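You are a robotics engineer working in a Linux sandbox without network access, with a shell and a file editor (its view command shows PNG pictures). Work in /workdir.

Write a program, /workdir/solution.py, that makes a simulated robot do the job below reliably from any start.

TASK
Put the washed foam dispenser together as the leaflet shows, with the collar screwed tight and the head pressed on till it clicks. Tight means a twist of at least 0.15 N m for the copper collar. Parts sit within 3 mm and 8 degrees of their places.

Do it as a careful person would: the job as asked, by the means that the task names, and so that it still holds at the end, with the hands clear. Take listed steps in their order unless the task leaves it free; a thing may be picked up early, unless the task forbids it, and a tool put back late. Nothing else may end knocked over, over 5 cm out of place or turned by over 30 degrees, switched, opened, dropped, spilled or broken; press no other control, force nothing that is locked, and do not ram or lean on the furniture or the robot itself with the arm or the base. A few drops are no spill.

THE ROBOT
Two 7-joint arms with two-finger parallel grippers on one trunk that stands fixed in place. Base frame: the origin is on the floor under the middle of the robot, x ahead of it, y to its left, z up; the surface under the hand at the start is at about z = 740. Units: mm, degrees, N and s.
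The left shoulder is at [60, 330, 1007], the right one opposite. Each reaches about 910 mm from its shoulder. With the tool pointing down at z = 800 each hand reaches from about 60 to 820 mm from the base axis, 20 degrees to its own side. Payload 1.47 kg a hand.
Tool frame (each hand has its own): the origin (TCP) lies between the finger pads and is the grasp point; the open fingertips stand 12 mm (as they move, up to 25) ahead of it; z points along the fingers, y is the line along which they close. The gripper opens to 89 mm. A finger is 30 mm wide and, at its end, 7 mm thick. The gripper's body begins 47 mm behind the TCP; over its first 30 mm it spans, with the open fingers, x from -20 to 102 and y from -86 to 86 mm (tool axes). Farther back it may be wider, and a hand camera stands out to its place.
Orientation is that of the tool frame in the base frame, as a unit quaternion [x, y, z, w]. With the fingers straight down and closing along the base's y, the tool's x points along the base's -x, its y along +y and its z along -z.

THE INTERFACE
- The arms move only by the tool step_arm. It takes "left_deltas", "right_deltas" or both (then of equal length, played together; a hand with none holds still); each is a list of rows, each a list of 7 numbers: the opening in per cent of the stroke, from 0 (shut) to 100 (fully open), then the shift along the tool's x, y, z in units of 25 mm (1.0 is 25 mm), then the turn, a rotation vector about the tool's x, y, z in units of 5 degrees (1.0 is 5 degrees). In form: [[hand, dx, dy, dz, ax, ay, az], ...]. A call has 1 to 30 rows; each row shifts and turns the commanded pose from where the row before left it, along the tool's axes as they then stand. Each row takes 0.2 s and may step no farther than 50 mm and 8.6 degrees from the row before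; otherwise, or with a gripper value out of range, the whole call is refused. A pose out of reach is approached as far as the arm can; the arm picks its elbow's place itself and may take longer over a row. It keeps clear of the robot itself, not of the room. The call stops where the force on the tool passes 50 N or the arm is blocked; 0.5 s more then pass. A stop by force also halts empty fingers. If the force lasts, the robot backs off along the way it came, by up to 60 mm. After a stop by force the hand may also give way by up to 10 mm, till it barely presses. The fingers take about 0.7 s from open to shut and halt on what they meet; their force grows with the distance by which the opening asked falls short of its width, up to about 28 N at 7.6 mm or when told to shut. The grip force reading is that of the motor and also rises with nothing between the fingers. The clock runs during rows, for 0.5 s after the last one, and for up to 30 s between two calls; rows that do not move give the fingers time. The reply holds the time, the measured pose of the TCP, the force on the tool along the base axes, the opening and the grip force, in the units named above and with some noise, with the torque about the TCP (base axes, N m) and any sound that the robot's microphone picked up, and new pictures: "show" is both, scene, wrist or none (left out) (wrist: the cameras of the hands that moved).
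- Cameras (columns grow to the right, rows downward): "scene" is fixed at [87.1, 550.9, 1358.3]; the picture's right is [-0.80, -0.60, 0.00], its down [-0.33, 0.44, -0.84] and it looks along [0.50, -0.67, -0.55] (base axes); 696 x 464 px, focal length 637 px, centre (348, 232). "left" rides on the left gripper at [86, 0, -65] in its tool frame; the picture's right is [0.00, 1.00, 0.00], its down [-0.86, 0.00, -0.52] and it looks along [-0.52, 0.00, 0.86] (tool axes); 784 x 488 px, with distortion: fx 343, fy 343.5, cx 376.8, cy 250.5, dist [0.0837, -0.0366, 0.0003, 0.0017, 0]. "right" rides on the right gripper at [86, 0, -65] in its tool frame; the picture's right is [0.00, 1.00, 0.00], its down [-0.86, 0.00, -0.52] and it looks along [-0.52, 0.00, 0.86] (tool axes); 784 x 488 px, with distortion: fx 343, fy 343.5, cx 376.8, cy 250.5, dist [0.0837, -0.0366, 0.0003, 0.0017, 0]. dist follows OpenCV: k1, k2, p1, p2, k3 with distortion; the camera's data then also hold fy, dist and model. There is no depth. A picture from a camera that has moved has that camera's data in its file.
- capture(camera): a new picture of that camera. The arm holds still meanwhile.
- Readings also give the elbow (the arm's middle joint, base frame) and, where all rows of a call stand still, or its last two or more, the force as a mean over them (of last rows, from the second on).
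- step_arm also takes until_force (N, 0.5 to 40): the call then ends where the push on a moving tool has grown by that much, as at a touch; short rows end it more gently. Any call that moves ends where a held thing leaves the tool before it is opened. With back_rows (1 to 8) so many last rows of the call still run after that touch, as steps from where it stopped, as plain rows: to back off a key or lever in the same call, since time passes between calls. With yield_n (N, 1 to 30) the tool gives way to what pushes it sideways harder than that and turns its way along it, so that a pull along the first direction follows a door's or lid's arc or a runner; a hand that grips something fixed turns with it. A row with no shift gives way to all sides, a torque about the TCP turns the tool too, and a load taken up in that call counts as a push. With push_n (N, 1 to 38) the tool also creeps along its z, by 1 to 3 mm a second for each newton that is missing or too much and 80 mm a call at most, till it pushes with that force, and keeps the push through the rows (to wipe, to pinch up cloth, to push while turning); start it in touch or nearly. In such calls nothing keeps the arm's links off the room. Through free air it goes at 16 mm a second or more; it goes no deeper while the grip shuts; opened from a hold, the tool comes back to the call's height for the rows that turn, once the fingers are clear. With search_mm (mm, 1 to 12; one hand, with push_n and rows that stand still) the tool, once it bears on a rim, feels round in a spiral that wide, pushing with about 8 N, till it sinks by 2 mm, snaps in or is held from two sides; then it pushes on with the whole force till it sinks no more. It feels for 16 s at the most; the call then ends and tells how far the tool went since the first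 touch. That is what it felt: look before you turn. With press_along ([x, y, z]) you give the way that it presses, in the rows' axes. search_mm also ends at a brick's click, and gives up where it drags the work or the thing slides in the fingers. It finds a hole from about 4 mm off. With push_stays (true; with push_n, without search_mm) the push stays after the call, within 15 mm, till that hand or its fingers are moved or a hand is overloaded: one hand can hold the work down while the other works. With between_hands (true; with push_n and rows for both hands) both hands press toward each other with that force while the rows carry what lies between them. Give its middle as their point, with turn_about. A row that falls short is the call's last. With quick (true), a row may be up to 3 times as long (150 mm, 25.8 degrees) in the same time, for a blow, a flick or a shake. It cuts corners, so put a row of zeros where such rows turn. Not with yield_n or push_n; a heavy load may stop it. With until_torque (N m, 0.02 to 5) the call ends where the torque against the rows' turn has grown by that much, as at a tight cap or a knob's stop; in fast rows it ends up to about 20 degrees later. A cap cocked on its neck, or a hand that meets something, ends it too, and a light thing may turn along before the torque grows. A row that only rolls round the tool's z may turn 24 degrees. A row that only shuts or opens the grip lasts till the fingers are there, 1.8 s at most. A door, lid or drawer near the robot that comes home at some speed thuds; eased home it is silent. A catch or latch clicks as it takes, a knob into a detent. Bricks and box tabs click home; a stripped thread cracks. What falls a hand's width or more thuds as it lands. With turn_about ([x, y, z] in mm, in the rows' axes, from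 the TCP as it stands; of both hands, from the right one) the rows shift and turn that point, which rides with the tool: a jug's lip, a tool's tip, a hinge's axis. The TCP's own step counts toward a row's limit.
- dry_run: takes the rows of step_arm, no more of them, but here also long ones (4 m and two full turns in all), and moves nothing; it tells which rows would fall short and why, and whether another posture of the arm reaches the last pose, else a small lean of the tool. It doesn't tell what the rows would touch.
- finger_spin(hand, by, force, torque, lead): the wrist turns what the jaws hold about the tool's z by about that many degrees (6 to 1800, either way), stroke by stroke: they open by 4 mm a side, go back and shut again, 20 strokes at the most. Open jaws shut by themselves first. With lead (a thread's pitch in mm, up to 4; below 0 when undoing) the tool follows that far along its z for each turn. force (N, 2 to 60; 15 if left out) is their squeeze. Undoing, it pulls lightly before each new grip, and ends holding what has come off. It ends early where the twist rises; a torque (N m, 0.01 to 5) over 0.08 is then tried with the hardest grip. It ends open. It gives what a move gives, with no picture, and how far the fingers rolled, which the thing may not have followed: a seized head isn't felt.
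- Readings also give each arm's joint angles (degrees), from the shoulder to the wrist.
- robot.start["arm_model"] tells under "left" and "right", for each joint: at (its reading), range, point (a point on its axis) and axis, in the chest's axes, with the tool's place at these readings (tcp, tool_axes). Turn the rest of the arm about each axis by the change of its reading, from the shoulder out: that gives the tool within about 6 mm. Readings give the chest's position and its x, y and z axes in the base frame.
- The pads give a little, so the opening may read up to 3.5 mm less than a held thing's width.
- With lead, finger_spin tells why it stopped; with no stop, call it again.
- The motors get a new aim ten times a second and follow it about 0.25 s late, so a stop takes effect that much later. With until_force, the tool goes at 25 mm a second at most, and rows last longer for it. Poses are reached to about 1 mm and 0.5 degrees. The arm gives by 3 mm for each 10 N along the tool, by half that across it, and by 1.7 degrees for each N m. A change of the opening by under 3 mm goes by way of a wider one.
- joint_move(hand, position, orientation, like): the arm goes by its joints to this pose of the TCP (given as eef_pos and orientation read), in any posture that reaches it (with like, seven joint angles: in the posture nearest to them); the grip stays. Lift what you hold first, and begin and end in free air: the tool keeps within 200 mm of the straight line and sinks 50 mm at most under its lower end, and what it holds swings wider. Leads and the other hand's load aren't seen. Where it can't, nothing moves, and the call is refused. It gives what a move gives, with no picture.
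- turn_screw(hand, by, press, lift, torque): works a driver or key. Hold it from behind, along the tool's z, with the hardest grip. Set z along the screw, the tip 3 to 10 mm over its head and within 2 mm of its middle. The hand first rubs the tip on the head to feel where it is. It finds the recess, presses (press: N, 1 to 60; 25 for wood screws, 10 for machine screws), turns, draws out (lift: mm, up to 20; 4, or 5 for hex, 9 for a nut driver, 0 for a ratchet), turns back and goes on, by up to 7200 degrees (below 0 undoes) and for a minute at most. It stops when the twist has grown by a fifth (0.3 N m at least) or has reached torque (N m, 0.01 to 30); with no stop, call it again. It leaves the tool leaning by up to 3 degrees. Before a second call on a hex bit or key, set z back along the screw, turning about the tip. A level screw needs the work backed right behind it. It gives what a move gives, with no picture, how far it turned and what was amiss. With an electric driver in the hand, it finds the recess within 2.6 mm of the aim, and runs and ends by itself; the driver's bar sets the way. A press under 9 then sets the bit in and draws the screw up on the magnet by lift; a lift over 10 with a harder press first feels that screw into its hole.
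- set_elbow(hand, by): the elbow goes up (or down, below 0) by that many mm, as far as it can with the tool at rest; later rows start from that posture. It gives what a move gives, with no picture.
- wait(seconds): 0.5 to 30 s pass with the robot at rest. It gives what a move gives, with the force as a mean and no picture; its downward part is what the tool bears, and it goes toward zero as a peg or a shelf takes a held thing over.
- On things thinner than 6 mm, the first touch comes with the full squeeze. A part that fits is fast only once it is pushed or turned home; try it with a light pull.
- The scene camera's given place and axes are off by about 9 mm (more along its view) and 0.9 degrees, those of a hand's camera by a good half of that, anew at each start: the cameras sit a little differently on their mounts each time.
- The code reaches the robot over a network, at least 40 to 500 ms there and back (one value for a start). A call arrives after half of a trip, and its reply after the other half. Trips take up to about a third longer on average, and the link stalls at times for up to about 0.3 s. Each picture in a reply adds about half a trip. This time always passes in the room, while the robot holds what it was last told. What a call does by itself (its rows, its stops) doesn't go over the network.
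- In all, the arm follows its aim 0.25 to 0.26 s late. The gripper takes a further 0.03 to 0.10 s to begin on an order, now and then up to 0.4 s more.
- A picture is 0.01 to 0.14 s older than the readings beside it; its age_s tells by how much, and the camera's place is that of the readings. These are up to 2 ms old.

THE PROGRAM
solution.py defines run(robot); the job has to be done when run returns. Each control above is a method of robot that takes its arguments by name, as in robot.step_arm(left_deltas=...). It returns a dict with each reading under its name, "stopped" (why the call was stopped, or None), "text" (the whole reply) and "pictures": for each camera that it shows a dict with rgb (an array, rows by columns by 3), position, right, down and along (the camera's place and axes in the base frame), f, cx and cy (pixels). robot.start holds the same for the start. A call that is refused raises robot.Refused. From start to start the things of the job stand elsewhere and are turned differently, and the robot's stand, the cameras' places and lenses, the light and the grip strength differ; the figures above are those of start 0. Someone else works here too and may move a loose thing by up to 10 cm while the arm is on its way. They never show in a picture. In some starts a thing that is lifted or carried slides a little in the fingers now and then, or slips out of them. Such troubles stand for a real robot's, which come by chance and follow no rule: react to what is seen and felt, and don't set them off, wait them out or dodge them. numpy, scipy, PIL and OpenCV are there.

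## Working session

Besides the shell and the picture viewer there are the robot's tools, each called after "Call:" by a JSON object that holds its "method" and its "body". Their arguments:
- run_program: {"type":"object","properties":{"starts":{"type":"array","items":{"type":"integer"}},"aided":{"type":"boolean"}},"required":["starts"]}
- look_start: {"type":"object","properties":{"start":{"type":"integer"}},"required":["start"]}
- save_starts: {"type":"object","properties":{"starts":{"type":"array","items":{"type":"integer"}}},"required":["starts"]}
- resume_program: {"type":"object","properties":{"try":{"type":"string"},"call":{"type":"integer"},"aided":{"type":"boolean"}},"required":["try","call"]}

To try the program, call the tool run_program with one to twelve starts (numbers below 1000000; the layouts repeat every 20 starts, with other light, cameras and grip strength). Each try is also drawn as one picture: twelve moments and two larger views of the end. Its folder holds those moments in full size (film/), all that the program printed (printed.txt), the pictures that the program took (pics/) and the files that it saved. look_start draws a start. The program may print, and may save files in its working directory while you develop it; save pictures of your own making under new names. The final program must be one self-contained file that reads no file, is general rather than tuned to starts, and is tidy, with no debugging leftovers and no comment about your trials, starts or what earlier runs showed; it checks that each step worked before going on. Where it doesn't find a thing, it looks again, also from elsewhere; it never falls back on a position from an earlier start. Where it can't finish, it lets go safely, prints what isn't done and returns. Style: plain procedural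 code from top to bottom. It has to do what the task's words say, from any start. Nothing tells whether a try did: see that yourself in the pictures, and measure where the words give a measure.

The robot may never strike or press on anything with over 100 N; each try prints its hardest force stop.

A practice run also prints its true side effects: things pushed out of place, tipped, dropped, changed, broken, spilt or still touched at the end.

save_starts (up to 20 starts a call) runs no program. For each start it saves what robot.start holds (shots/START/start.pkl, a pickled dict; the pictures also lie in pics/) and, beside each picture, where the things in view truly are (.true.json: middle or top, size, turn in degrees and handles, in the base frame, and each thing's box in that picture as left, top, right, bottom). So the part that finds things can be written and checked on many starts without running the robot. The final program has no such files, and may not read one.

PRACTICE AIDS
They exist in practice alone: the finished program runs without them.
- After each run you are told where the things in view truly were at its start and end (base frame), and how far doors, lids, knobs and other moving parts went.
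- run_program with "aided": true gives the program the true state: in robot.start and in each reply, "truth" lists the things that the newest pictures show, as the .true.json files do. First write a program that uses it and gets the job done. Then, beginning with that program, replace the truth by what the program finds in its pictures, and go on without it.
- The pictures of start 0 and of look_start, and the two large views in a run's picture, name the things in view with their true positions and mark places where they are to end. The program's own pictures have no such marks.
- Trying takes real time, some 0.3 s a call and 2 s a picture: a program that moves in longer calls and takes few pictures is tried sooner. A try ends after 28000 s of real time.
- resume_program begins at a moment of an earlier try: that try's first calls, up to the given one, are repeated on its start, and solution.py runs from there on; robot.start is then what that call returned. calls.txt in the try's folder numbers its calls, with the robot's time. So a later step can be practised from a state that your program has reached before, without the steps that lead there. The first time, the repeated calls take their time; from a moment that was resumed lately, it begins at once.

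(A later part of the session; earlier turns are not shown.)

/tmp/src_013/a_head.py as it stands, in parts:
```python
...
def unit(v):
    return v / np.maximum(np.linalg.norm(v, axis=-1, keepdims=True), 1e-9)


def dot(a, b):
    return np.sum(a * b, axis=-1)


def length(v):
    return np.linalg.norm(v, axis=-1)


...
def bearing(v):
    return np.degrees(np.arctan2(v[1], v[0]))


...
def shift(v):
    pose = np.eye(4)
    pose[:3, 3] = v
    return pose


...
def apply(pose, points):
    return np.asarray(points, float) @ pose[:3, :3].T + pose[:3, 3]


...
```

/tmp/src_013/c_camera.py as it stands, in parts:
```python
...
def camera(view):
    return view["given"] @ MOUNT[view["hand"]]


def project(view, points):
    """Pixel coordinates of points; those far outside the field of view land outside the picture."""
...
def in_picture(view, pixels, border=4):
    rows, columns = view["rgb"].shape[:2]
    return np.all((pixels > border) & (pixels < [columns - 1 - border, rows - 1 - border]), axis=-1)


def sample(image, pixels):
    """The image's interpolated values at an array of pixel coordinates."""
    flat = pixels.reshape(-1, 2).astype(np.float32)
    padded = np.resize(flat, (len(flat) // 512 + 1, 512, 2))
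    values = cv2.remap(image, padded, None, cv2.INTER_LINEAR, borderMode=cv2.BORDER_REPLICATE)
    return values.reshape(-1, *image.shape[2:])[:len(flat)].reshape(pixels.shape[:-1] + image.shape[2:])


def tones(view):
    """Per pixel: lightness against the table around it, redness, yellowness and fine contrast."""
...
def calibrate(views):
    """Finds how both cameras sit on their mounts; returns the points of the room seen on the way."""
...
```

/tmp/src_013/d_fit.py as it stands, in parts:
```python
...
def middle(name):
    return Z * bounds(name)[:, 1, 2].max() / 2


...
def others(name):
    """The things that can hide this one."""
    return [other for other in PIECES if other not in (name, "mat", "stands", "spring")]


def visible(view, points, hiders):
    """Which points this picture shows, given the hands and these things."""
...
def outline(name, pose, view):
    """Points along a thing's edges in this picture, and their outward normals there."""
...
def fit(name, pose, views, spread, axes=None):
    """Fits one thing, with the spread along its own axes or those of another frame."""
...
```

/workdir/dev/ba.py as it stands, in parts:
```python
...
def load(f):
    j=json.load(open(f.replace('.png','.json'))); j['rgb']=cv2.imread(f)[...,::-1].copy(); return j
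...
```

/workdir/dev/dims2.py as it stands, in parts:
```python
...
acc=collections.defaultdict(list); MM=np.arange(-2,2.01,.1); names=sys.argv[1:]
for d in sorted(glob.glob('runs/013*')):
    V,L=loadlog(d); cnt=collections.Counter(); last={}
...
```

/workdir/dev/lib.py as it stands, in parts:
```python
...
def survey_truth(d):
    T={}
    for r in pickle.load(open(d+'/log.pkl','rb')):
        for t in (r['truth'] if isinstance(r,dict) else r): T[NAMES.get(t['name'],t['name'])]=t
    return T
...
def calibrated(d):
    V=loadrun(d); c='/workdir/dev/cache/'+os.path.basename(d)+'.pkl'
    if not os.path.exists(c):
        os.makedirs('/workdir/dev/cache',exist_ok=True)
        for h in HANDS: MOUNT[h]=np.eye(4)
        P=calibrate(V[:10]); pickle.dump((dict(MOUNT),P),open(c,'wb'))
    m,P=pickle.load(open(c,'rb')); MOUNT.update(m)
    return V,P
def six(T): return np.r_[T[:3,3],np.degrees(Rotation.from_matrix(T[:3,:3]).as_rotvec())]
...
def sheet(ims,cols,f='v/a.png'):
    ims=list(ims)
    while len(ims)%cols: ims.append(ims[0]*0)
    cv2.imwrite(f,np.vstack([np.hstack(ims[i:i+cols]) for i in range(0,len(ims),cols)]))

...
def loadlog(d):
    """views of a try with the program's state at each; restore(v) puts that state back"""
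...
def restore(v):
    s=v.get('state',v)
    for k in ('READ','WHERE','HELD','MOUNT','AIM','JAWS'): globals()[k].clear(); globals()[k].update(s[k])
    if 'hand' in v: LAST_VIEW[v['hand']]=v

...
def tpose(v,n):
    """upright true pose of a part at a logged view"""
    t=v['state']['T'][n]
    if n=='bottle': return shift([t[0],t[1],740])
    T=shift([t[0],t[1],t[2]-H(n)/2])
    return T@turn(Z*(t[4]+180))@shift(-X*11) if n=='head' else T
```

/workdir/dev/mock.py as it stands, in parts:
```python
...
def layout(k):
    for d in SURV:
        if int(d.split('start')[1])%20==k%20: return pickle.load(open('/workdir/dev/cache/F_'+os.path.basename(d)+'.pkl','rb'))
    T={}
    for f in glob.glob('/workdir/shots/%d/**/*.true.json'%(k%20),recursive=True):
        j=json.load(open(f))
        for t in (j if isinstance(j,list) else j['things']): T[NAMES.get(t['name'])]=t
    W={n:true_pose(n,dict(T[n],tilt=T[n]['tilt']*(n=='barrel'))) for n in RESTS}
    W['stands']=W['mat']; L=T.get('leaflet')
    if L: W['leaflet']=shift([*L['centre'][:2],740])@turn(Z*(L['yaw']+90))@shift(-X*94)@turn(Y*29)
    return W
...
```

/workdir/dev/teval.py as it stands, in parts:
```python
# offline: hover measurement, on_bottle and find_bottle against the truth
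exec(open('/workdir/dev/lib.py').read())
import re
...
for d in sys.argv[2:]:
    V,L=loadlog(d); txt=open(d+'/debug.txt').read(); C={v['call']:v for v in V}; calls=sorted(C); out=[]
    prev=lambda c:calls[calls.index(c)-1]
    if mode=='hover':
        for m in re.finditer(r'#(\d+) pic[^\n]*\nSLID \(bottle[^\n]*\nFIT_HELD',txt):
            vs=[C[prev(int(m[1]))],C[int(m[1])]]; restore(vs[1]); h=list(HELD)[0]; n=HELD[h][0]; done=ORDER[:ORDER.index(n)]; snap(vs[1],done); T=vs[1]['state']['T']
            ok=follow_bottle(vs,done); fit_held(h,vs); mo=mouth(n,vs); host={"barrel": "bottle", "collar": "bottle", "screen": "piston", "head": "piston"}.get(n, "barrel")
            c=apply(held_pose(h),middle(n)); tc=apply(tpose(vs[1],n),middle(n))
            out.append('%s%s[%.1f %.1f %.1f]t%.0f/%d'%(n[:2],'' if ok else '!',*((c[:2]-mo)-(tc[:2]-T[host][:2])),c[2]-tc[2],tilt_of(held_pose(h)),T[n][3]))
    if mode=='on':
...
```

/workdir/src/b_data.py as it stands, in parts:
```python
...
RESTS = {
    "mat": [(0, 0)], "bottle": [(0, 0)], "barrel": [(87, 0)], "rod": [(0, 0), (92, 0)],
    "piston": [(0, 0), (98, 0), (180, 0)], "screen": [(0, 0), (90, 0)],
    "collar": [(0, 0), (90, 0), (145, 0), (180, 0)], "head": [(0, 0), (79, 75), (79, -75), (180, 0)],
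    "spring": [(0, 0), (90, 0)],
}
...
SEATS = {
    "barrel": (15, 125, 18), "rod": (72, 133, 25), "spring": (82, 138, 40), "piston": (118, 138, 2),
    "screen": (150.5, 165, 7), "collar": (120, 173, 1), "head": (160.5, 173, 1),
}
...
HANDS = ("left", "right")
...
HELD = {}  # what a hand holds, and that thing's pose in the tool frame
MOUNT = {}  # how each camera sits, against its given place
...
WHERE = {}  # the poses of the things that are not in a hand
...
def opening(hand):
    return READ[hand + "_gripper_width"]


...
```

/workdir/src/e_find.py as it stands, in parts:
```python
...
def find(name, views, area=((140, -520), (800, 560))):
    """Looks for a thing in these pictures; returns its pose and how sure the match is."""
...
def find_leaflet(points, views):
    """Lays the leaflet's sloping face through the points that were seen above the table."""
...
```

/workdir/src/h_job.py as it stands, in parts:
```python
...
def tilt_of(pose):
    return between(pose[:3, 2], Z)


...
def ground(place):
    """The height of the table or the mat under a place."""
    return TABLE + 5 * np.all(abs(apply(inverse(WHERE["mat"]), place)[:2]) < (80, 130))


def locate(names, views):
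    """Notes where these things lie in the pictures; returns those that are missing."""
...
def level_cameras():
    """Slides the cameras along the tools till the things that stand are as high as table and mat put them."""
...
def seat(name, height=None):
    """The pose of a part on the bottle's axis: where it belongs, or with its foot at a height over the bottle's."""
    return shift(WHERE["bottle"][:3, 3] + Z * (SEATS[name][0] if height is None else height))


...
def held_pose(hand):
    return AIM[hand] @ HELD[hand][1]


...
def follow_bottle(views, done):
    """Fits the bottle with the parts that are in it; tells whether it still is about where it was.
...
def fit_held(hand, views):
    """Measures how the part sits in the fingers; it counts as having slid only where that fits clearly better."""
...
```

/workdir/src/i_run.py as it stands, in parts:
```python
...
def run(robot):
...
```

```bash
cd /workdir && export OMP_NUM_THREADS=1 OPENBLAS_NUM_THREADS=1; cat > dev/hov.py <<'E'
# hov.py part run... : hover views with overlays
exec(open('/workdir/dev/lib.py').read())
import re
ORDER=list(SEATS); ims=[]
def snap(v,done):
    b=tpose(v,'bottle'); WHERE['bottle']=shift([1,-1,0])@b
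    for n in done: WHERE[n]=seat(n,111 if n=='collar' else None)
for d in sys.argv[2:]:
    V,L=loadlog(d); txt=open(d+'/debug.txt').read(); C={v['call']:v for v in V}; calls=sorted(C)
    prev=lambda c:calls[calls.index(c)-1]
    for m in re.finditer(r'#(\d+) pic[^\n]*\nSLID \(bottle[^\n]*\nFIT_HELD',txt):
        vs=[C[prev(int(m[1]))],C[int(m[1])]]; restore(vs[1]); h=list(HELD)[0]; n=HELD[h][0]
        if n!=sys.argv[1]: continue
        done=ORDER[:ORDER.index(n)]; snap(vs[1],done); g=[v['given'].copy() for v in vs]
        follow_bottle(vs,done); fit_held(h,vs); print(d,[ (v['given']-a)[:3,3] for v,a in zip(vs,g)],WHERE['bottle'][:3,3],vs[1]['state']['T']['bottle'],apply(held_pose(h),middle(n)),vs[1]['state']['T'][n], [bearing(camera(v)[:3,3]-WHERE['bottle'][:3,3]) for v in vs])
        for v in vs:
            im=v['rgb'][...,::-1].copy()
            for nm,p in (('bottle',WHERE['bottle']),(n,held_pose(h))):
                for q in project(v,outline(nm,p,v)[0]): cv2.circle(im,(int(q[0]),int(q[1])),0,(0,255,0))
            ims.append(im[:,150:650])
        break
sheet(ims,4)
E
python3 dev/hov.py barrel runs/013_start{22,27,4,9}
```

```text
runs/013_start22 [array([ 0.2 ,  0.5 , -0.31]), array([ 0.09, -0.05,  0.18])] [463.94 130.79 740.  ] (466, 134, 802, 0, -154) [466.53 133.07 943.6 ] (465, 133, 944, 1, '') [np.float64(148.19649800192337), np.float64(38.89252585913211)]
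runs/013_start27 [array([ 0.04, -0.9 ,  1.18]), array([-0., -0., -0.])] [518.49 191.54 740.  ] (518, 192, 802, 0, -44) [516.19 187.79 948.22] (516, 191, 946, 1, '') [np.float64(28.2091047285052), np.float64(-99.53505994863283)]
runs/013_start4 [array([1.24, 1.24, 1.47]), array([-0.08, -0.04,  0.12])] [575.47 152.2  740.  ] (576, 154, 802, 0, 80) [577.12 152.73 948.71] (576, 152, 947, 0, '') [np.float64(-75.11955794791069), np.float64(39.024524642231825)]
runs/013_start9 [array([-1.22, -1.06,  0.76]), array([0.15, 0.07, 0.31])] [509.59 379.   740.  ] (508, 378, 802, 0, -30) [510.37 374.98 946.64] (511, 377, 945, 1, '') [np.float64(-46.23742127051065), np.float64(-119.33269536107066)]
```

View /workdir/v/a.png

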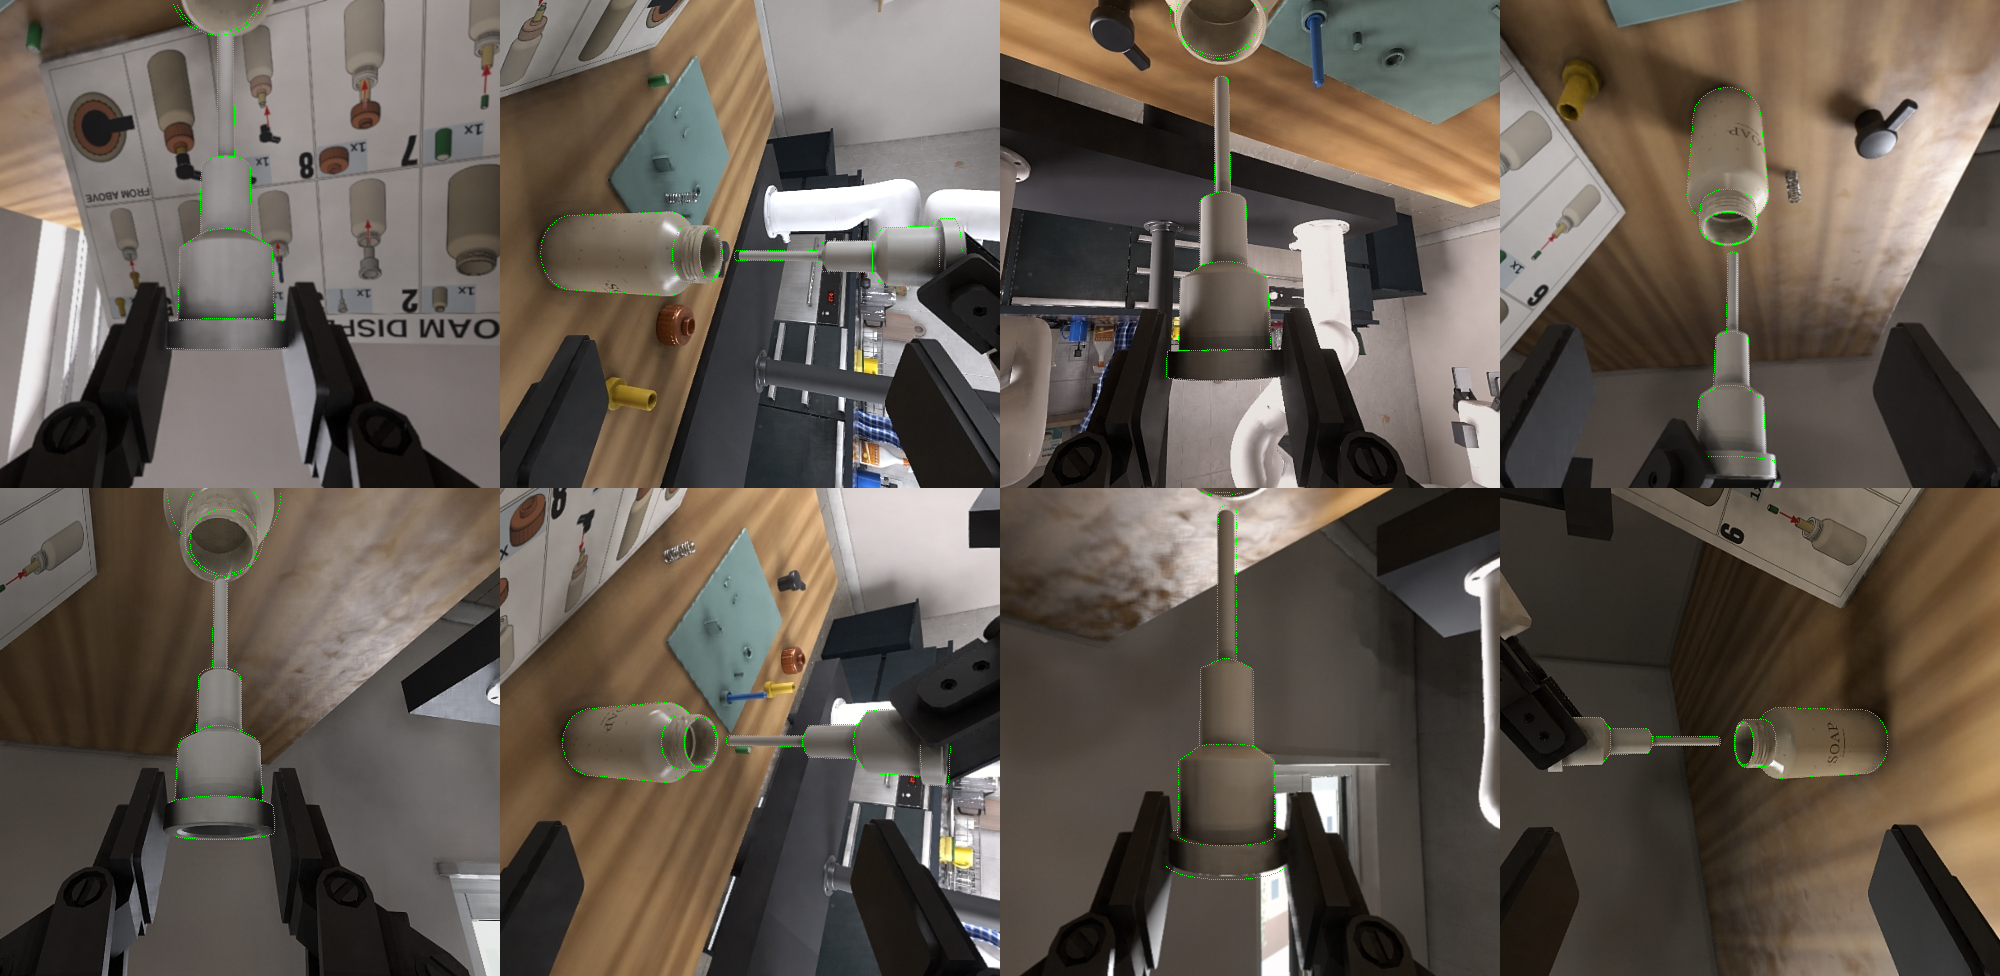

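```bash
cd /workdir && export OMP_NUM_THREADS=1 OPENBLAS_NUM_THREADS=1; cat > dev/cal.py <<'E'
exec(open('/workdir/dev/lib.py').read())
np.set_printoptions(precision=1,legacy='1.25')
for d in sys.argv[1:]:
    V,L=loadlog(d); old=dict(V[12]['state']['MOUNT']); T={}
    for v in V[2:14]:
        for k,t in v['state']['T'].items(): T.setdefault(k,t)
    vs=V[:10]; restore(vs[-1]); WHERE.clear()
    for h in HANDS: MOUNT[h]=np.eye(4)
    P=calibrate(vs); find_leaflet(P,vs); raw=dict(MOUNT); tab=P[abs(P[:,2]-741)<8]; miss=locate(list(RESTS),vs)
    z={n:round(WHERE[n][2,3]-ground(WHERE[n][:3,3]),1) for n in WHERE if n in ('bottle',*SEATS) and tilt_of(WHERE[n])<1}
    if not miss: level_cameras()
    print(d,miss,'table pts',len(tab),np.percentile(tab[:,2],(10,30,50,70,90)) if len(tab) else '',z)
    for h in HANDS: print('   ',h,six(raw[h]),six(MOUNT[h]),six(old[h]))
    print('   ',*['%s%s'%(n[:3],apply(WHERE[n],middle(n)+X*11*(n=='head'))-T[n][:3]) for n in ('bottle',*SEATS) if n in WHERE and n in T])
    pickle.dump((dict(MOUNT),dict(WHERE)),open('dev/cache/M_'+os.path.basename(d)+'.pkl','wb'))
E
python3 dev/cal.py runs/013_start{5,9,22,27} > /tmp/c1.txt & python3 dev/cal.py runs/013_start{4,6,10,21}; wait; cat /tmp/c1.txt
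```

```text
runs/013_start4 [] table pts 79 [735.9 740.6 742.9 744.7 747.4] {'bottle': 1.3, 'rod': 1.5, 'piston': 0.7, 'screen': 0.4, 'collar': 0.7, 'head': 1.0, 'spring': 0.7}
    left [ 4.4 -1.7 -0.7 -0.  -0.2  0.4] [ 4.4 -2.1 -0.1 -0.  -0.2  0.4] [ 4.4 -2.1 -0.2 -0.  -0.2  0.4]
    right [ 2.5  6.4 -5.9 -0.1  0.2 -0.1] [ 2.5  6.1 -5.3 -0.1  0.2 -0.1] [ 2.5  6.1 -5.4 -0.1  0.2 -0.1]
    bot[-0.2 -1.1  0.5] bar[-0.1 -0.2  0.1] rod[ 0.2 -1.1  0.8] spr[-0.4 -0.7 -0. ] pis[-0.2 -0.2  0.5] scr[ 0.4 -0.8 -0.3] col[0.5 0.2 0.5] hea[-0.1  0.1  0.3]
runs/013_start6 [] table pts 141 [736.9 740.1 742.1 744.2 746.4] {'bottle': 1.9, 'rod': 0.4, 'screen': -0.6, 'head': 0.1, 'spring': 0.5}
    left [ 4.9 -1.2 -1.7  0.3 -0.2  0.3] [ 4.9 -1.4 -1.4  0.3 -0.2  0.3] [ 4.9 -1.3 -1.5  0.3 -0.2  0.3]
    right [ 3.4 -6.1 -8.3 -0.2  0.5  0.3] [ 3.4 -6.3 -8.  -0.2  0.5  0.3] [ 3.4 -6.2 -8.1 -0.2  0.5  0.3]
    bot[-0.9  0.4  0.5] bar[-0.4 -0.1  0.4] rod[-0.6  1.   0. ] spr[-1.3  0.6  0.1] pis[-0.6  0.4 -0.8] scr[-0.1 -0.9 -1. ] col[-0.1  0.4 -0.1] hea[-1.   0.  -0.3]
runs/013_start10 ['screen'] table pts 94 [737.3 740.3 743.5 745.3 747.6] {'bottle': 1.0, 'rod': 1.8, 'piston': -0.1, 'collar': -0.0, 'head': -0.3, 'spring': -0.5}
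    left [ -1.8  -4.4 -15.1   0.3  -0.5   0.1] [ -1.8  -4.4 -15.1   0.3  -0.5   0.1] [ -1.8  -4.3 -15.2   0.3  -0.5   0.1]
    right [ 3.8  5.9  6.  -0.5  0.3 -0.7] [ 3.8  5.9  6.  -0.5  0.3 -0.7] [ 3.8  5.9  5.9 -0.5  0.3 -0.7]
    bot[ 0.1 -0.3  1.5] bar[0.4 0.3 0.3] rod[0.6 0.1 1.8] spr[ 0.3  0.5 -0.5] pis[-0.2  1.1  0.4] col[0.3 0.8 0.5] hea[ 0.3  0.6 -0.3]
runs/013_start21 [] table pts 172 [737.2 740.1 741.9 743.8 746.7] {'bottle': 1.0, 'rod': 0.5, 'piston': 0.3, 'screen': -1.0, 'collar': 0.3, 'head': -1.1, 'spring': 0.5}
    left [-0.7  1.6 -2.3  0.7  0.4  0.2] [-0.7  1.4 -2.1  0.7  0.4  0.2] [-0.7  1.4 -2.1  0.7  0.4  0.2]
    right [ 2.8 -0.6 -0.  -0.2  0.2  0.7] [ 2.8 -0.7  0.2 -0.2  0.2  0.7] [ 2.8 -0.7  0.2 -0.2  0.2  0.7]
    bot[ 0.2 -0.6  0.5] bar[ 0.2 -0.6  0.2] rod[ 0.3 -0.6  0.2] spr[ 0.3 -0.5  0.2] pis[ 0.9 -0.3  0.5] scr[ 0.2 -0.4 -1.3] col[ 0.5 -0.5  0.5] hea[-0.4 -0.7 -1.3]
runs/013_start5 [] table pts 189 [738.6 740.9 742.7 744.9 747.3] {'bottle': 1.9, 'rod': 1.9, 'piston': -0.0, 'head': -0.1, 'spring': 0.8}
    left [-2.1  3.3 -3.3 -0.3  0.2  0.1] [-2.1  2.8 -2.6 -0.3  0.2  0.1] [-2.1  3.1 -2.9 -0.3  0.2  0.1]
    right [  1.7  -4.5 -11.8   0.   -0.1   0.5] [  1.7  -5.  -11.1   0.   -0.1   0.5] [  1.7  -4.8 -11.5   0.   -0.1   0.5]
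    bot[0.5 0.1 0.5] bar[1.  0.4 0.5] rod[ 1.  -0.7  1. ] spr[0.6 0.7 0. ] pis[ 0.8  0.9 -0.4] scr[ 0.4 -0.2 -0. ] col[0.5 0.2 0.4] hea[-0.1  0.6 -1. ]
runs/013_start9 [] table pts 114 [738.7 741.6 743.9 745.8 747.7] {'bottle': 1.8, 'rod': 2.3, 'piston': 2.6, 'spring': 2.1}
    left [-0.5 -0.9  2.4 -0.1 -0.1 -0.2] [-0.5 -2.1  4.3 -0.1 -0.1 -0.2] [-0.5 -2.1  4.3 -0.1 -0.1 -0.2]
    right [0.4 0.  6.2 0.2 0.3 0.5] [ 0.4 -1.1  8.1  0.2  0.3  0.5] [ 0.4 -1.1  8.1  0.2  0.3  0.5]
    bot[ 1.1 -0.4  0.5] bar[ 0.4 -0.  -0.1] rod[ 0.8 -0.3  0.1] spr[ 0.4  0.  -0.1] pis[ 0.4 -0.5  0.9] scr[-0.2  0.9 -0.1] col[ 1.5 -0.8 -1. ] hea[ 1.1 -0.  -0.9]
runs/013_start22 [] table pts 85 [739.8 741.9 743.5 744.6 747.5] {'bottle': 1.8, 'rod': 2.7, 'piston': 1.1, 'screen': 1.2, 'collar': 1.7, 'head': 1.1, 'spring': 1.3}
    left [-6.8 -2.4  2.4 -0.3  0.2 -0.5] [-6.8 -3.   3.5 -0.3  0.2 -0.5] [-6.8 -3.   3.5 -0.3  0.2 -0.5]
    right [ 0.1  7.8  6.5 -0.1 -0.1  0.1] [ 0.1  7.1  7.6 -0.1 -0.1  0.1] [ 0.1  7.2  7.5 -0.1 -0.1  0.1]
    bot[ 0.1 -0.7  0.5] bar[-0.3 -0.7  0.7] rod[-0.4 -1.1  1.4] spr[ 0.6 -0.1  0. ] pis[-0.3 -0.2  0.3] scr[ 0.  -0.6 -0.1] col[ 0.4 -0.2  0.9] hea[-0.4 -0.5 -0.2]
runs/013_start27 [] table pts 89 [739.3 741.8 744.3 746.  747.9] {'bottle': 2.0, 'rod': 1.7, 'piston': 0.1, 'screen': 0.9, 'head': 0.4, 'spring': 1.8}
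    left [ 2.2 -1.5  2.1  0.3 -0.4  0.4] [ 2.2 -2.2  3.2  0.3 -0.4  0.4] [ 2.2 -2.   2.8  0.3 -0.4  0.4]
    right [-2.2  2.1  2.5  0.1  0.2  0.1] [-2.2  1.4  3.5  0.1  0.2  0.1] [-2.2  1.6  3.2  0.1  0.2  0.1]
    bot[ 0.3 -0.9  0.5] bar[ 0.3 -0.7 -0.3] rod[0.7 0.  0.4] spr[-0.  -0.3  0.5] pis[ 0.4 -0.7 -0.6] scr[-0.1 -0.5 -0.4] col[ 0.3 -0.6 -0.9] hea[ 0.2 -0.5 -0.8]
```

```bash
cd /workdir && export OMP_NUM_THREADS=1 OPENBLAS_NUM_THREADS=1; cat > dev/hov.py <<'E'
# hov.py part,part run... : hover views with overlays
exec(open('/workdir/dev/lib.py').read())
import re
np.set_printoptions(precision=1,legacy='1.25')
ORDER=list(SEATS); ims=[]
def snap(v,done):
    b=tpose(v,'bottle'); WHERE['bottle']=shift([1,-1,0])@b
    for n in done: WHERE[n]=seat(n,111 if n=='collar' else None)
def over(v,items,c,r,size=480):
    s=size/2/r; M=np.array([[s,0,size/2-s*c[0]],[0,s,size/2-s*c[1]]]); im=cv2.warpAffine(v['rgb'][...,::-1],M,(size,size),flags=cv2.INTER_CUBIC)
    im=(255*(im/255.)**.7).astype(np.uint8)
    for nm,p,col in items:
        for q in (project(v,outline(nm,p,v)[0])-c)*s+size/2: cv2.circle(im,(int(round(q[0])),int(round(q[1]))),1,col,-1)
    return im
if __name__=='__main__':
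  for d in sys.argv[2:]:
    V,L=loadlog(d); txt=open(d+'/debug.txt').read(); C={v['call']:v for v in V}; calls=sorted(C); seen=set()
    prev=lambda c:calls[calls.index(c)-1]
    for m in re.finditer(r'#(\d+) pic[^\n]*\nSLID \(bottle[^\n]*\nFIT_HELD',txt):
        vs=[C[prev(int(m[1]))],C[int(m[1])]]; restore(vs[1]); h=list(HELD)[0]; n=HELD[h][0]
        if n not in sys.argv[1] or n in seen: continue
        seen.add(n)
        done=ORDER[:ORDER.index(n)]; snap(vs[1],done); g=[v['given'].copy() for v in vs]
        follow_bottle(vs,done); fit_held(h,vs); print(d,n,[ (v['given']-a)[:3,3] for v,a in zip(vs,g)],WHERE['bottle'][:3,3],vs[1]['state']['T']['bottle'],apply(held_pose(h),middle(n)),vs[1]['state']['T'][n], [round(bearing(camera(v)[:3,3]-WHERE['bottle'][:3,3])) for v in vs],[vs[1]['state']['T'][k] for k in done])
        for v in vs:
            c=seat(n,SEATS[n][1]+8)[:3,3]; r=55*343/length(camera(v)[:3,3]-c)
            ims.append(over(v,[(k,WHERE[k],(0,255,0)) for k in ('bottle',*done) if k not in('rod','spring')]+[(n,held_pose(h),(255,0,255))],project(v,c),r))
  sheet(ims,4)
E
python3 dev/hov.py spring,piston,screen runs/013_start{5,9}
```

```text
runs/013_start5 spring [array([-0.5, -1.4,  0.5]), array([-0.6, -0.1, -0.3])] [485.5 259.1 740. ] (485, 259, 802, 0, 164) [484.5 260.1 922.4] (486, 261, 919, 0, '') [131, -100] [(484, 258, 814, 0, ''), (484, 258, 845, 0, '')]
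runs/013_start5 piston [array([-1.1, -0.9,  0.8]), array([-0.5, -0.3,  0.1])] [485.8 258.9 740. ] (485, 259, 802, 0, 164) [486.2 258.1 926.3] (487, 260, 924, 0, '') [57, -61] [(484, 258, 814, 0, ''), (485, 258, 845, 0, ''), (484, 259, 840, 0, '')]
runs/013_start5 screen [array([-1.1, -0.3,  1.1]), array([-0.3, -0.3, -1.1])] [486.1 258.7 740. ] (485, 259, 802, 0, 164) [484.3 259.2 940.2] (486, 259, 937, 177, -122) [-44, 178] [(485, 258, 814, 0, ''), (485, 258, 845, 0, ''), (484, 258, 840, 0, ''), (484, 258, 881, 0, '')]
runs/013_start9 spring [array([-0.1,  0.7, -0.4]), array([-0.1,  0.2,  0.1])] [509.  377.7 740. ] (508, 378, 802, 0, -30) [510.4 380.7 917.2] (510, 381, 920, 1, '') [66, -60] [(508, 378, 814, 0, ''), (509, 378, 845, 0, '')]
runs/013_start9 piston [array([-0.3,  0.6, -0.1]), array([-0. , -0. , -0.1])] [509.3 377.8 740. ] (508, 378, 802, 0, -30) [510.1 378.4 922.8] (509, 377, 924, 0, '') [34, -100] [(508, 378, 814, 0, ''), (509, 378, 845, 0, ''), (509, 378, 840, 0, '')]
runs/013_start9 screen [array([ 0.3,  0.7, -0.9]), array([ 0.9, -0.1,  0.1])] [508.9 377.3 740. ] (508, 378, 802, 0, -30) [513.2 378.8 938.8] (511, 378, 939, 1, '') [5, -100] [(509, 378, 814, 0, ''), (510, 379, 845, 0, ''), (509, 378, 840, 0, ''), (509, 378, 881, 0, '')]
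```

View /workdir/v/a.png

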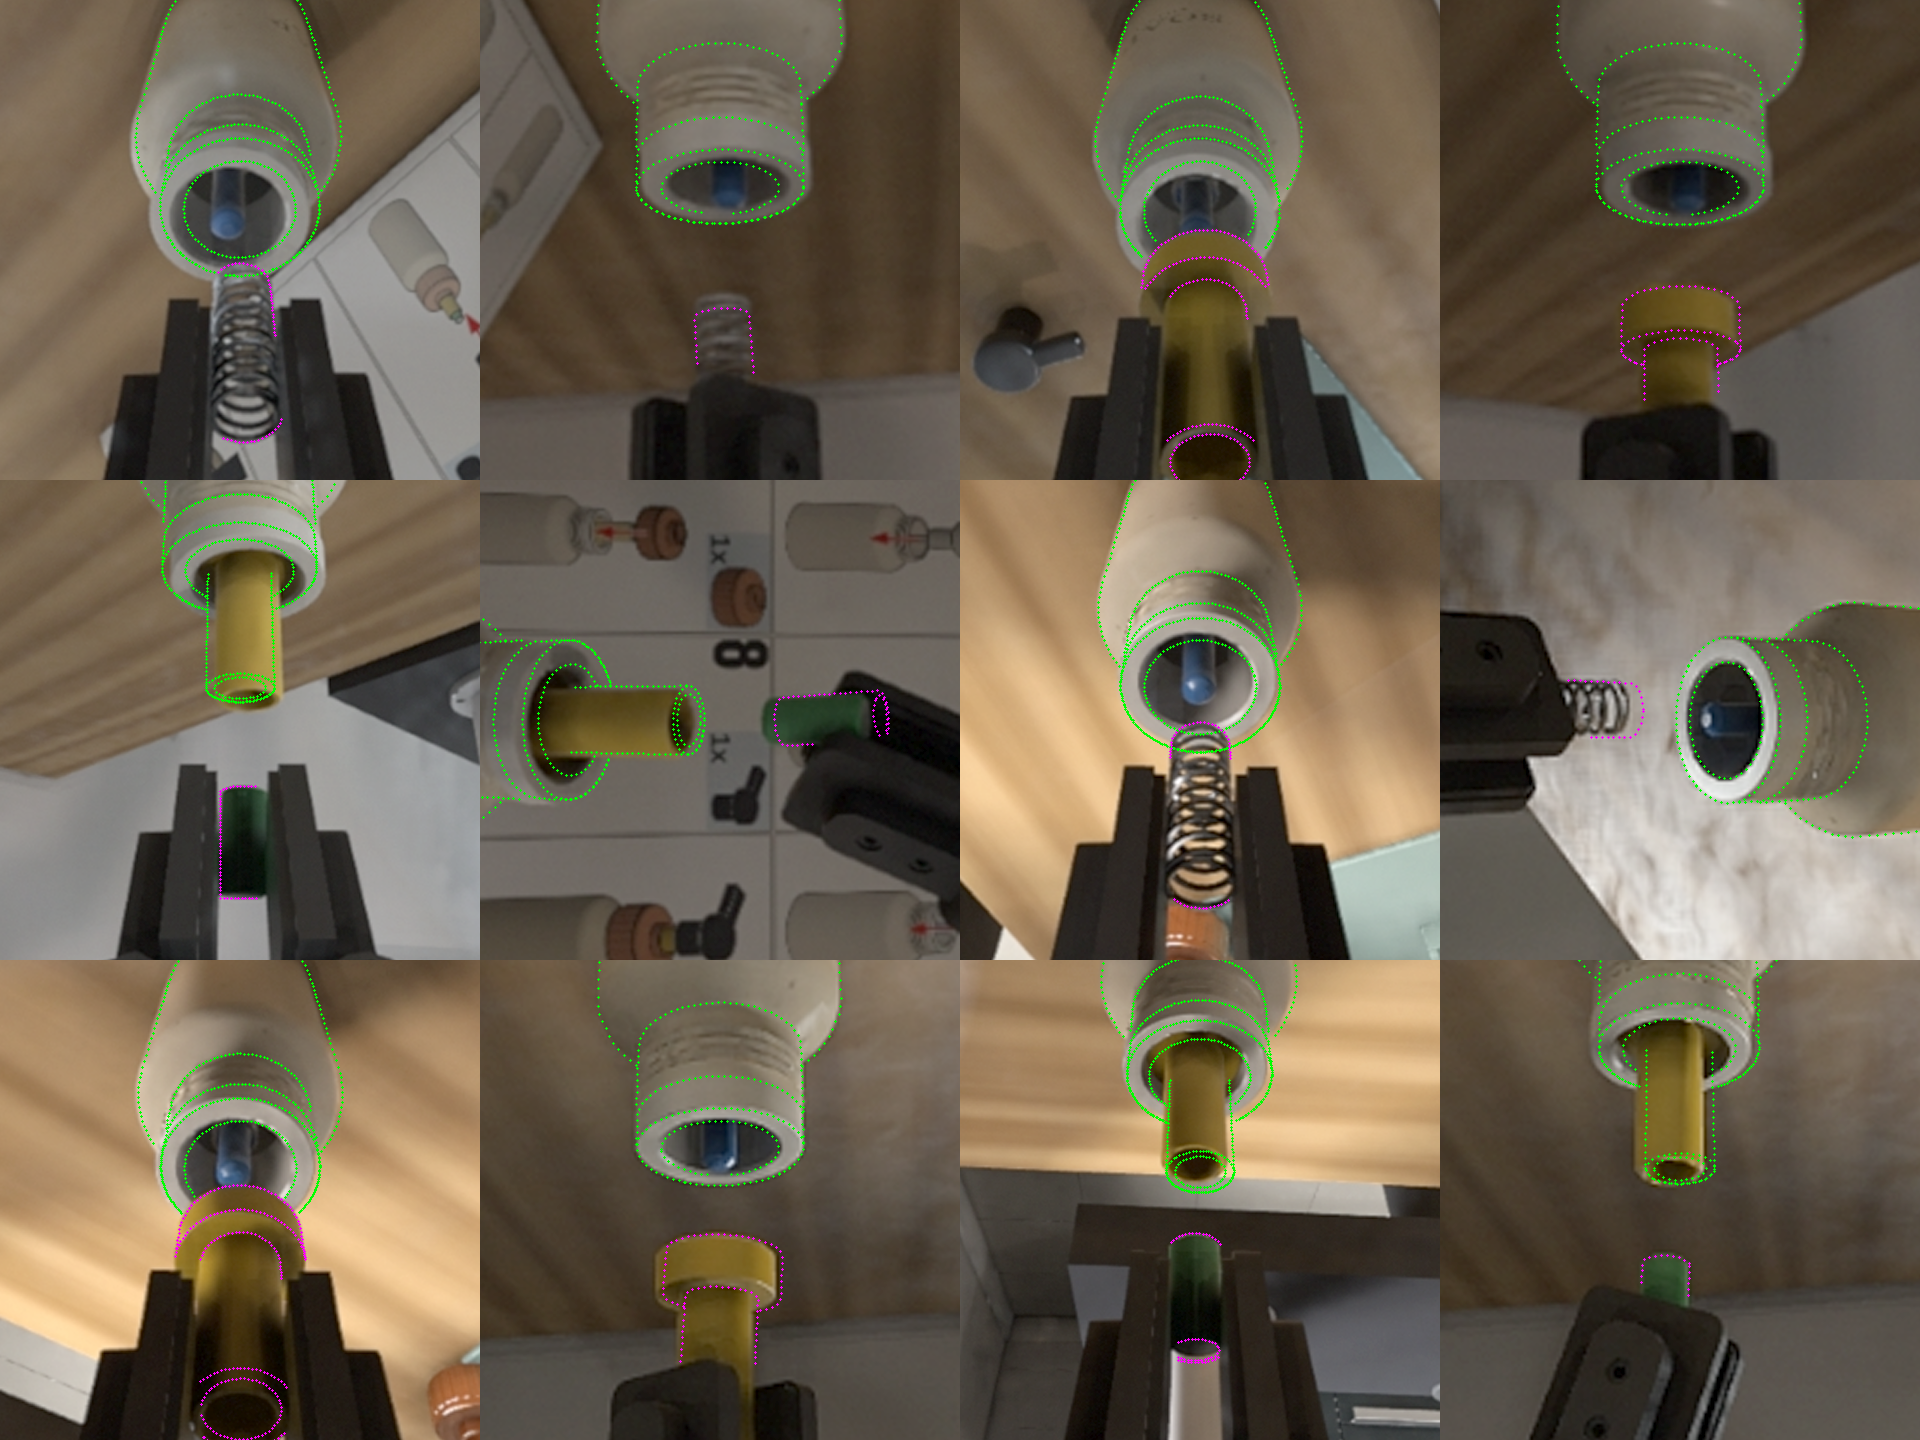

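```bash
cd /workdir && export OMP_NUM_THREADS=1 OPENBLAS_NUM_THREADS=1; cat > /tmp/sl.py <<'E'
exec(open('/workdir/dev/lib.py').read())
np.set_printoptions(precision=0,legacy='1.25')
for d in sorted(glob.glob('runs/013*')):
    L=pickle.load(open(d+'/log.pkl','rb')); out=[]; last=None
    for c,h,s in L:
        if s['HELD'] and not last:
            restore(s); k=list(HELD)[0]; n=HELD[k][0]; t=s['T'][n]
            out.append('%s%s t%d/%d w%.1f'%(n[:2],str(np.array(t[:3])-apply(held_pose(k),middle(n)+X*11*(n=='head'))).replace('.','').replace('  ',' '),t[3],tilt_of(held_pose(k)),opening(k)))
        last=s['HELD']
    print(d[-2:],*out)
E
python3 /tmp/sl.py; grep -h -i "slid\b\|slip\|left the\|leaves" runs/013*/debug.txt | grep -v "^SLID" | cut -c1-260 | head -20
```

```text
10 ba[-0 0 1] t0/0 w38.2 ro[-0 -1 -4] t0/0 w7.9 ro[1 2 0] t1/0 w7.9 sp[-0 -1 1] t1/0 w12.0 pi[ 1 -0 2] t0/0 w15.9 sc[-0 0 1] t2/0 w10.6 co[ 2 -1 0] t0/0 w47.1 he[-1 -1 1] t2/0 w31.2 he[ 0 -1 -2] t1/0 w32.4 he[ 0 -1 0] t1/0 w31.6 he[ 1 -1 1] t2/0 w32.0
21 ba[ 1 -0 -1] t0/0 w38.1 ro[ 0 -0 -1] t0/0 w7.9 sp[ 1 -1 0] t0/0 w12.2 pi[ 0 -0 -2] t0/0 w15.3 sc[ 0 -1 1] t1/0 w10.4 sc[-1 1 -4] t5/0 w10.9 co[ 1 0 -0] t0/0 w47.6
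22 ba[-1 -0 -2] t0/0 w38.5 ro[-0 1 0] t0/0 w7.8
27 ba[-2 -1 0] t1/0 w38.4 ro[ 1 -0 -2] t1/0 w7.9 sp[-2 -1 0] t0/0 w12.7 pi[-1 2 0] t0/0 w15.6 sc[ 0 -0 1] t1/0 w10.6 co[12 -3 -0] t2/0 w46.7
t4 ba[-1 -1 1] t0/0 w38.6 ro[ 1 -0 0] t0/0 w8.2 sp[-0 -0 2] t0/0 w12.2 pi[ 0 -0 -0] t0/0 w15.8 sc[ 1 -1 -1] t0/0 w10.3
t5 ba[1 1 0] t1/0 w38.5 ro[ 0 -0 -3] t1/0 w8.1 sp[0 1 1] t0/0 w11.9 pi[1 1 2] t0/0 w15.7 pi[-1 -1 -0] t0/0 w16.0 sc[ 0 -0 0] t177/0 w10.4
t6 ba[-1 -0 -1] t1/0 w38.1 ba[-0 0 0] t1/0 w38.2
t9 ba[ 2 -1 -1] t1/0 w38.8 ba[-2 1 -1] t1/0 w38.4 ro[-0 1 -2] t0/0 w8.1 sp[1 3 2] t1/0 w11.9 pi[-0 -1 -0] t0/0 w15.2 sc[2 0 1] t1/0 w10.5 co[-0 -1 -0] t1/0 w47.2
  #113 t203 travel<survey<take_stock l [ 442.  -140.8  866.9] F [ 0.  -0.7  0.6] T -0.02 0.02 w 0.0 stopped (left hand): the held thing left the tool | rod(407,-159,745,92,-60)
  #25 t62 travel<carry<bring r [526.1 -87.9 992.6] F [-0.8 -0.2 -0.1] T 0.0 -0.03 w 0.0 heard: thud, thud stopped (right hand): the held thing left the tool | barrel(539,-55,757,82,-36)
  #193 t431 travel<carry<bring l [606.9 105.1 961.1] F [1.7 3.3 1.2] T -0.01 0.04 w 0.0 heard: thud stopped (left hand): the held thing left the tool | collar(463,-60,761,180,102)
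  #600 t1014 twist<tighten l [509.3 388.4 884.8] F [ 1.5  1.6 -0.4] T 0.03 0.0 w 0.0 stopped in row 5 (left hand): the held thing left the tool | bottle(496,354,803,2,-47) spring(495,353,841,2) screen(494,351,903,7) collar(495,352,868,2,-23)
```

```bash
cd /workdir && export OMP_NUM_THREADS=1 OPENBLAS_NUM_THREADS=1; cat > /tmp/m.py <<'E'
__name__='x'
exec(open('/workdir/dev/hov.py').read())
def ends(p,vs,lab):
    for v in vs:
        for way in (1,-1):
            end=apply(p,[middle('screen')*(1+way)]); f=way*dot(unit(camera(v)[:3,3]-end[0]),p[:3,2])
            if f>.25 and visible(v,end,others('screen'))[0]:
                c=apply(p,middle('screen')*(1+way/2)); im=over(v,[],project(v,c),15*343/length(camera(v)[:3,3]-c),150); t=sample(tones(v),project(v,end))[0]
                q=(project(v,end)[0]-project(v,c))*75/(15*343/length(camera(v)[:3,3]-c))+75; cv2.circle(im,(int(q[0]),int(q[1])),1,(0,0,255),-1)
                cv2.putText(im,'%s %+d f%.1f'%(lab,way,f),(2,11),0,.4,(0,255,255),1); cv2.putText(im,'%.2f %.2f %.2f'%tuple(t[:3]),(2,145),0,.4,(0,255,255),1); ims.append(im)
    while len(ims)%10: ims.append(ims[0]*0)
for d in ('runs/013_start5','runs/013_start10','runs/013_start9'):
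    V,L=loadlog(d); m,w=pickle.load(open('dev/cache/M_'+os.path.basename(d)+'.pkl','rb')); MOUNT.update(m); WHERE.clear(); WHERE.update(w)
    p,s=find('screen',V[:10]); print(d,p[:3,2:].T,s,V[5]['state']['T'].get('screen')); ends(p,V[:10],d[-2:])
    vs=[v for v in V[10:] if 'state' in v and v['state']['T']['screen'][2] in (901,902,903) and v['state']['T']['head'][2]<800][:9]
    if vs:
        restore(vs[0]); p=tpose(vs[0],'screen'); WHERE.pop('screen',None); ends(fit('screen',p,vs[:2],(1,1,1,0,0,0))[0],vs,'in')
for d in ('runs/010_start5','runs/011_start15'):
    V,P=calibrated(d); WHERE.clear(); WHERE.update(pickle.load(open('/workdir/dev/cache/F_'+os.path.basename(d)+'.pkl','rb'))); p,s=find('screen',V[:10]); print(d,p[:3,2:].T,s,survey_truth(d)['screen']); ends(p,V[:10],d[-2:])
sheet(ims,10)
E
python3 /tmp/m.py
```

```text
runs/013_start5 [[  0.2  -1.    0. ]
 [433.1 134.5 744.6]] 0.7359176406737702 (435, 124, 745, 90, 13)
runs/013_start10 [[  0.   -0.    1. ]
 [493.3 -11.8 744.9]] 0.32586421703925117 (493, -12, 756, 0, '')
runs/013_start9 [[  -0.1    0.1    1. ]
 [ 538.9 -179.   739.2]] 0.5231545192698656 (538, -179, 751, 0, '')
runs/010_start5 [[  0.2  -1.   -0.1]
 [433.6 134.9 746.2]] 0.7214552703912155 {'name': 'foam screen', 'centre': [435.0, 124.0, 745.0], 'size': [11.0, 11.0, 22.0], 'yaw': 13.0, 'tilt': 90, 'foot_top_z': [738.0, 753.0]}
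runs/011_start15 [[  1.   -0.    0. ]
 [385.2   0.8 745.4]] 0.7840035269304723 {'name': 'foam screen', 'centre': [396.0, 1.0, 745.0], 'size': [11.0, 11.0, 22.0], 'yaw': 90.0, 'tilt': 90, 'foot_top_z': [738.0, 753.0]}
```

View /workdir/v/a.png

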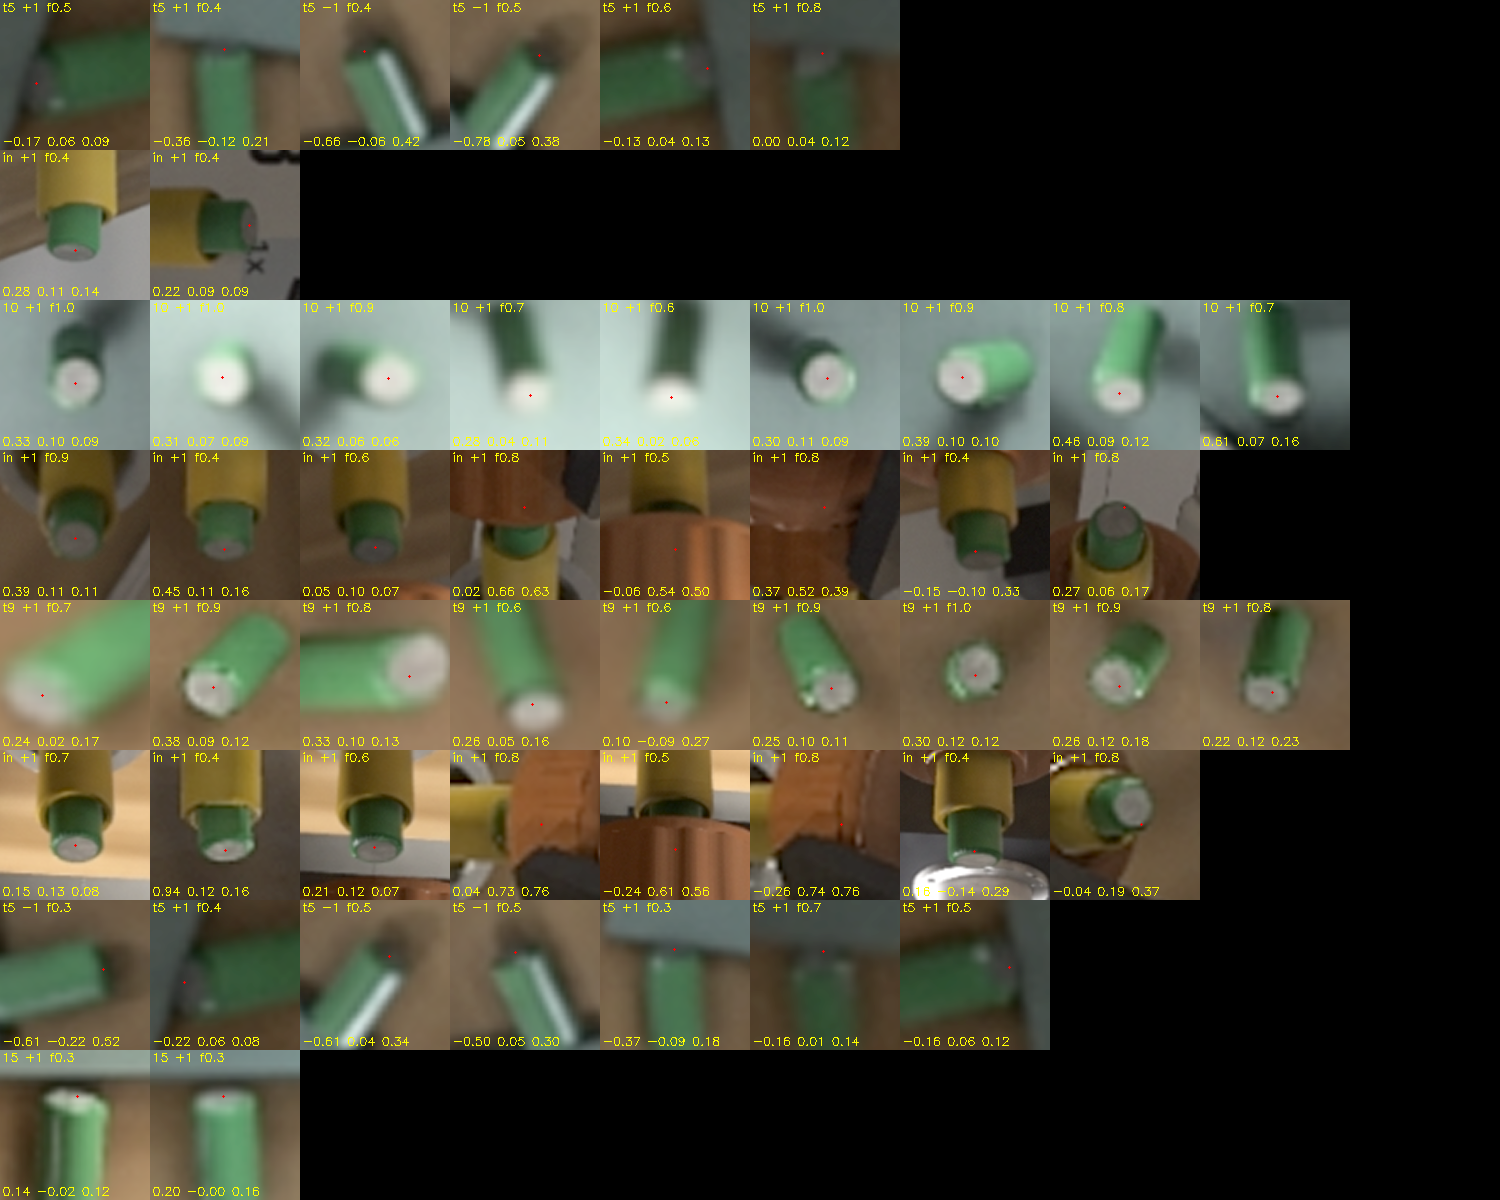

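```bash
cd /workdir && grep -o "#[0-9]* .*screen([^)]*)" runs/013_start5/debug.txt | sed 's/ .*screen/ screen/' | tr '\n' ' '; echo; tail -5 runs/013_start5/debug.txt | cut -c1-200; export OMP_NUM_THREADS=1; cat > /tmp/m.py <<'E'
__name__='x'
exec(open('/workdir/dev/hov.py').read())
V,L=loadlog('runs/013_start5')
for v in V[10:]:
    if 'state' not in v: continue
    restore(v); t=v['state']['T']['screen']; c=np.array(t[:3],float); far=length(camera(v)[:3,3]-c)
    if far<235 and in_picture(v,project(v,c),20):
        im=over(v,[],project(v,c),17*343/far,250); cv2.putText(im,'%d %s %s'%(v['call'],t[2:],(camera(v)[:3,3]-c).astype(int)),(2,11),0,.4,(0,255,255),1); ims.append(im)
sheet(ims[-18:],6)
E
python3 /tmp/m.py
```

```text
#1 screen(435,124,745,90,13) #350 screen(436,125,746,90,13) #351 screen(435,124,806,90,13) #352 screen(500,62,788,93,0) #353 screen(499,62,746,91,0) #354 screen(496,62,745,90,1) #419 screen(495,62,745,91,-2) #420 screen(497,61,805,91,-2) #421 screen(478,97,956,91,-2) #422 screen(486,259,938,177,-123) #424 screen(486,259,937,177,-122) #425 screen(485,259,937,177,-122) #426 screen(486,259,937,177,-122) #428 screen(485,259,920,174,-122) #431 screen(486,258,920,175,-122) #432 screen(485,256,907,175,-122) #433 screen(485,258,902,177,-124) 
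    ~~~~~^^^^^^^^^^^^^^^^^^^
  File "solution.py", line 1302, in bring
    raise RuntimeError(f"there is no way to grip the {name}")
RuntimeError: there is no way to grip the collar
```

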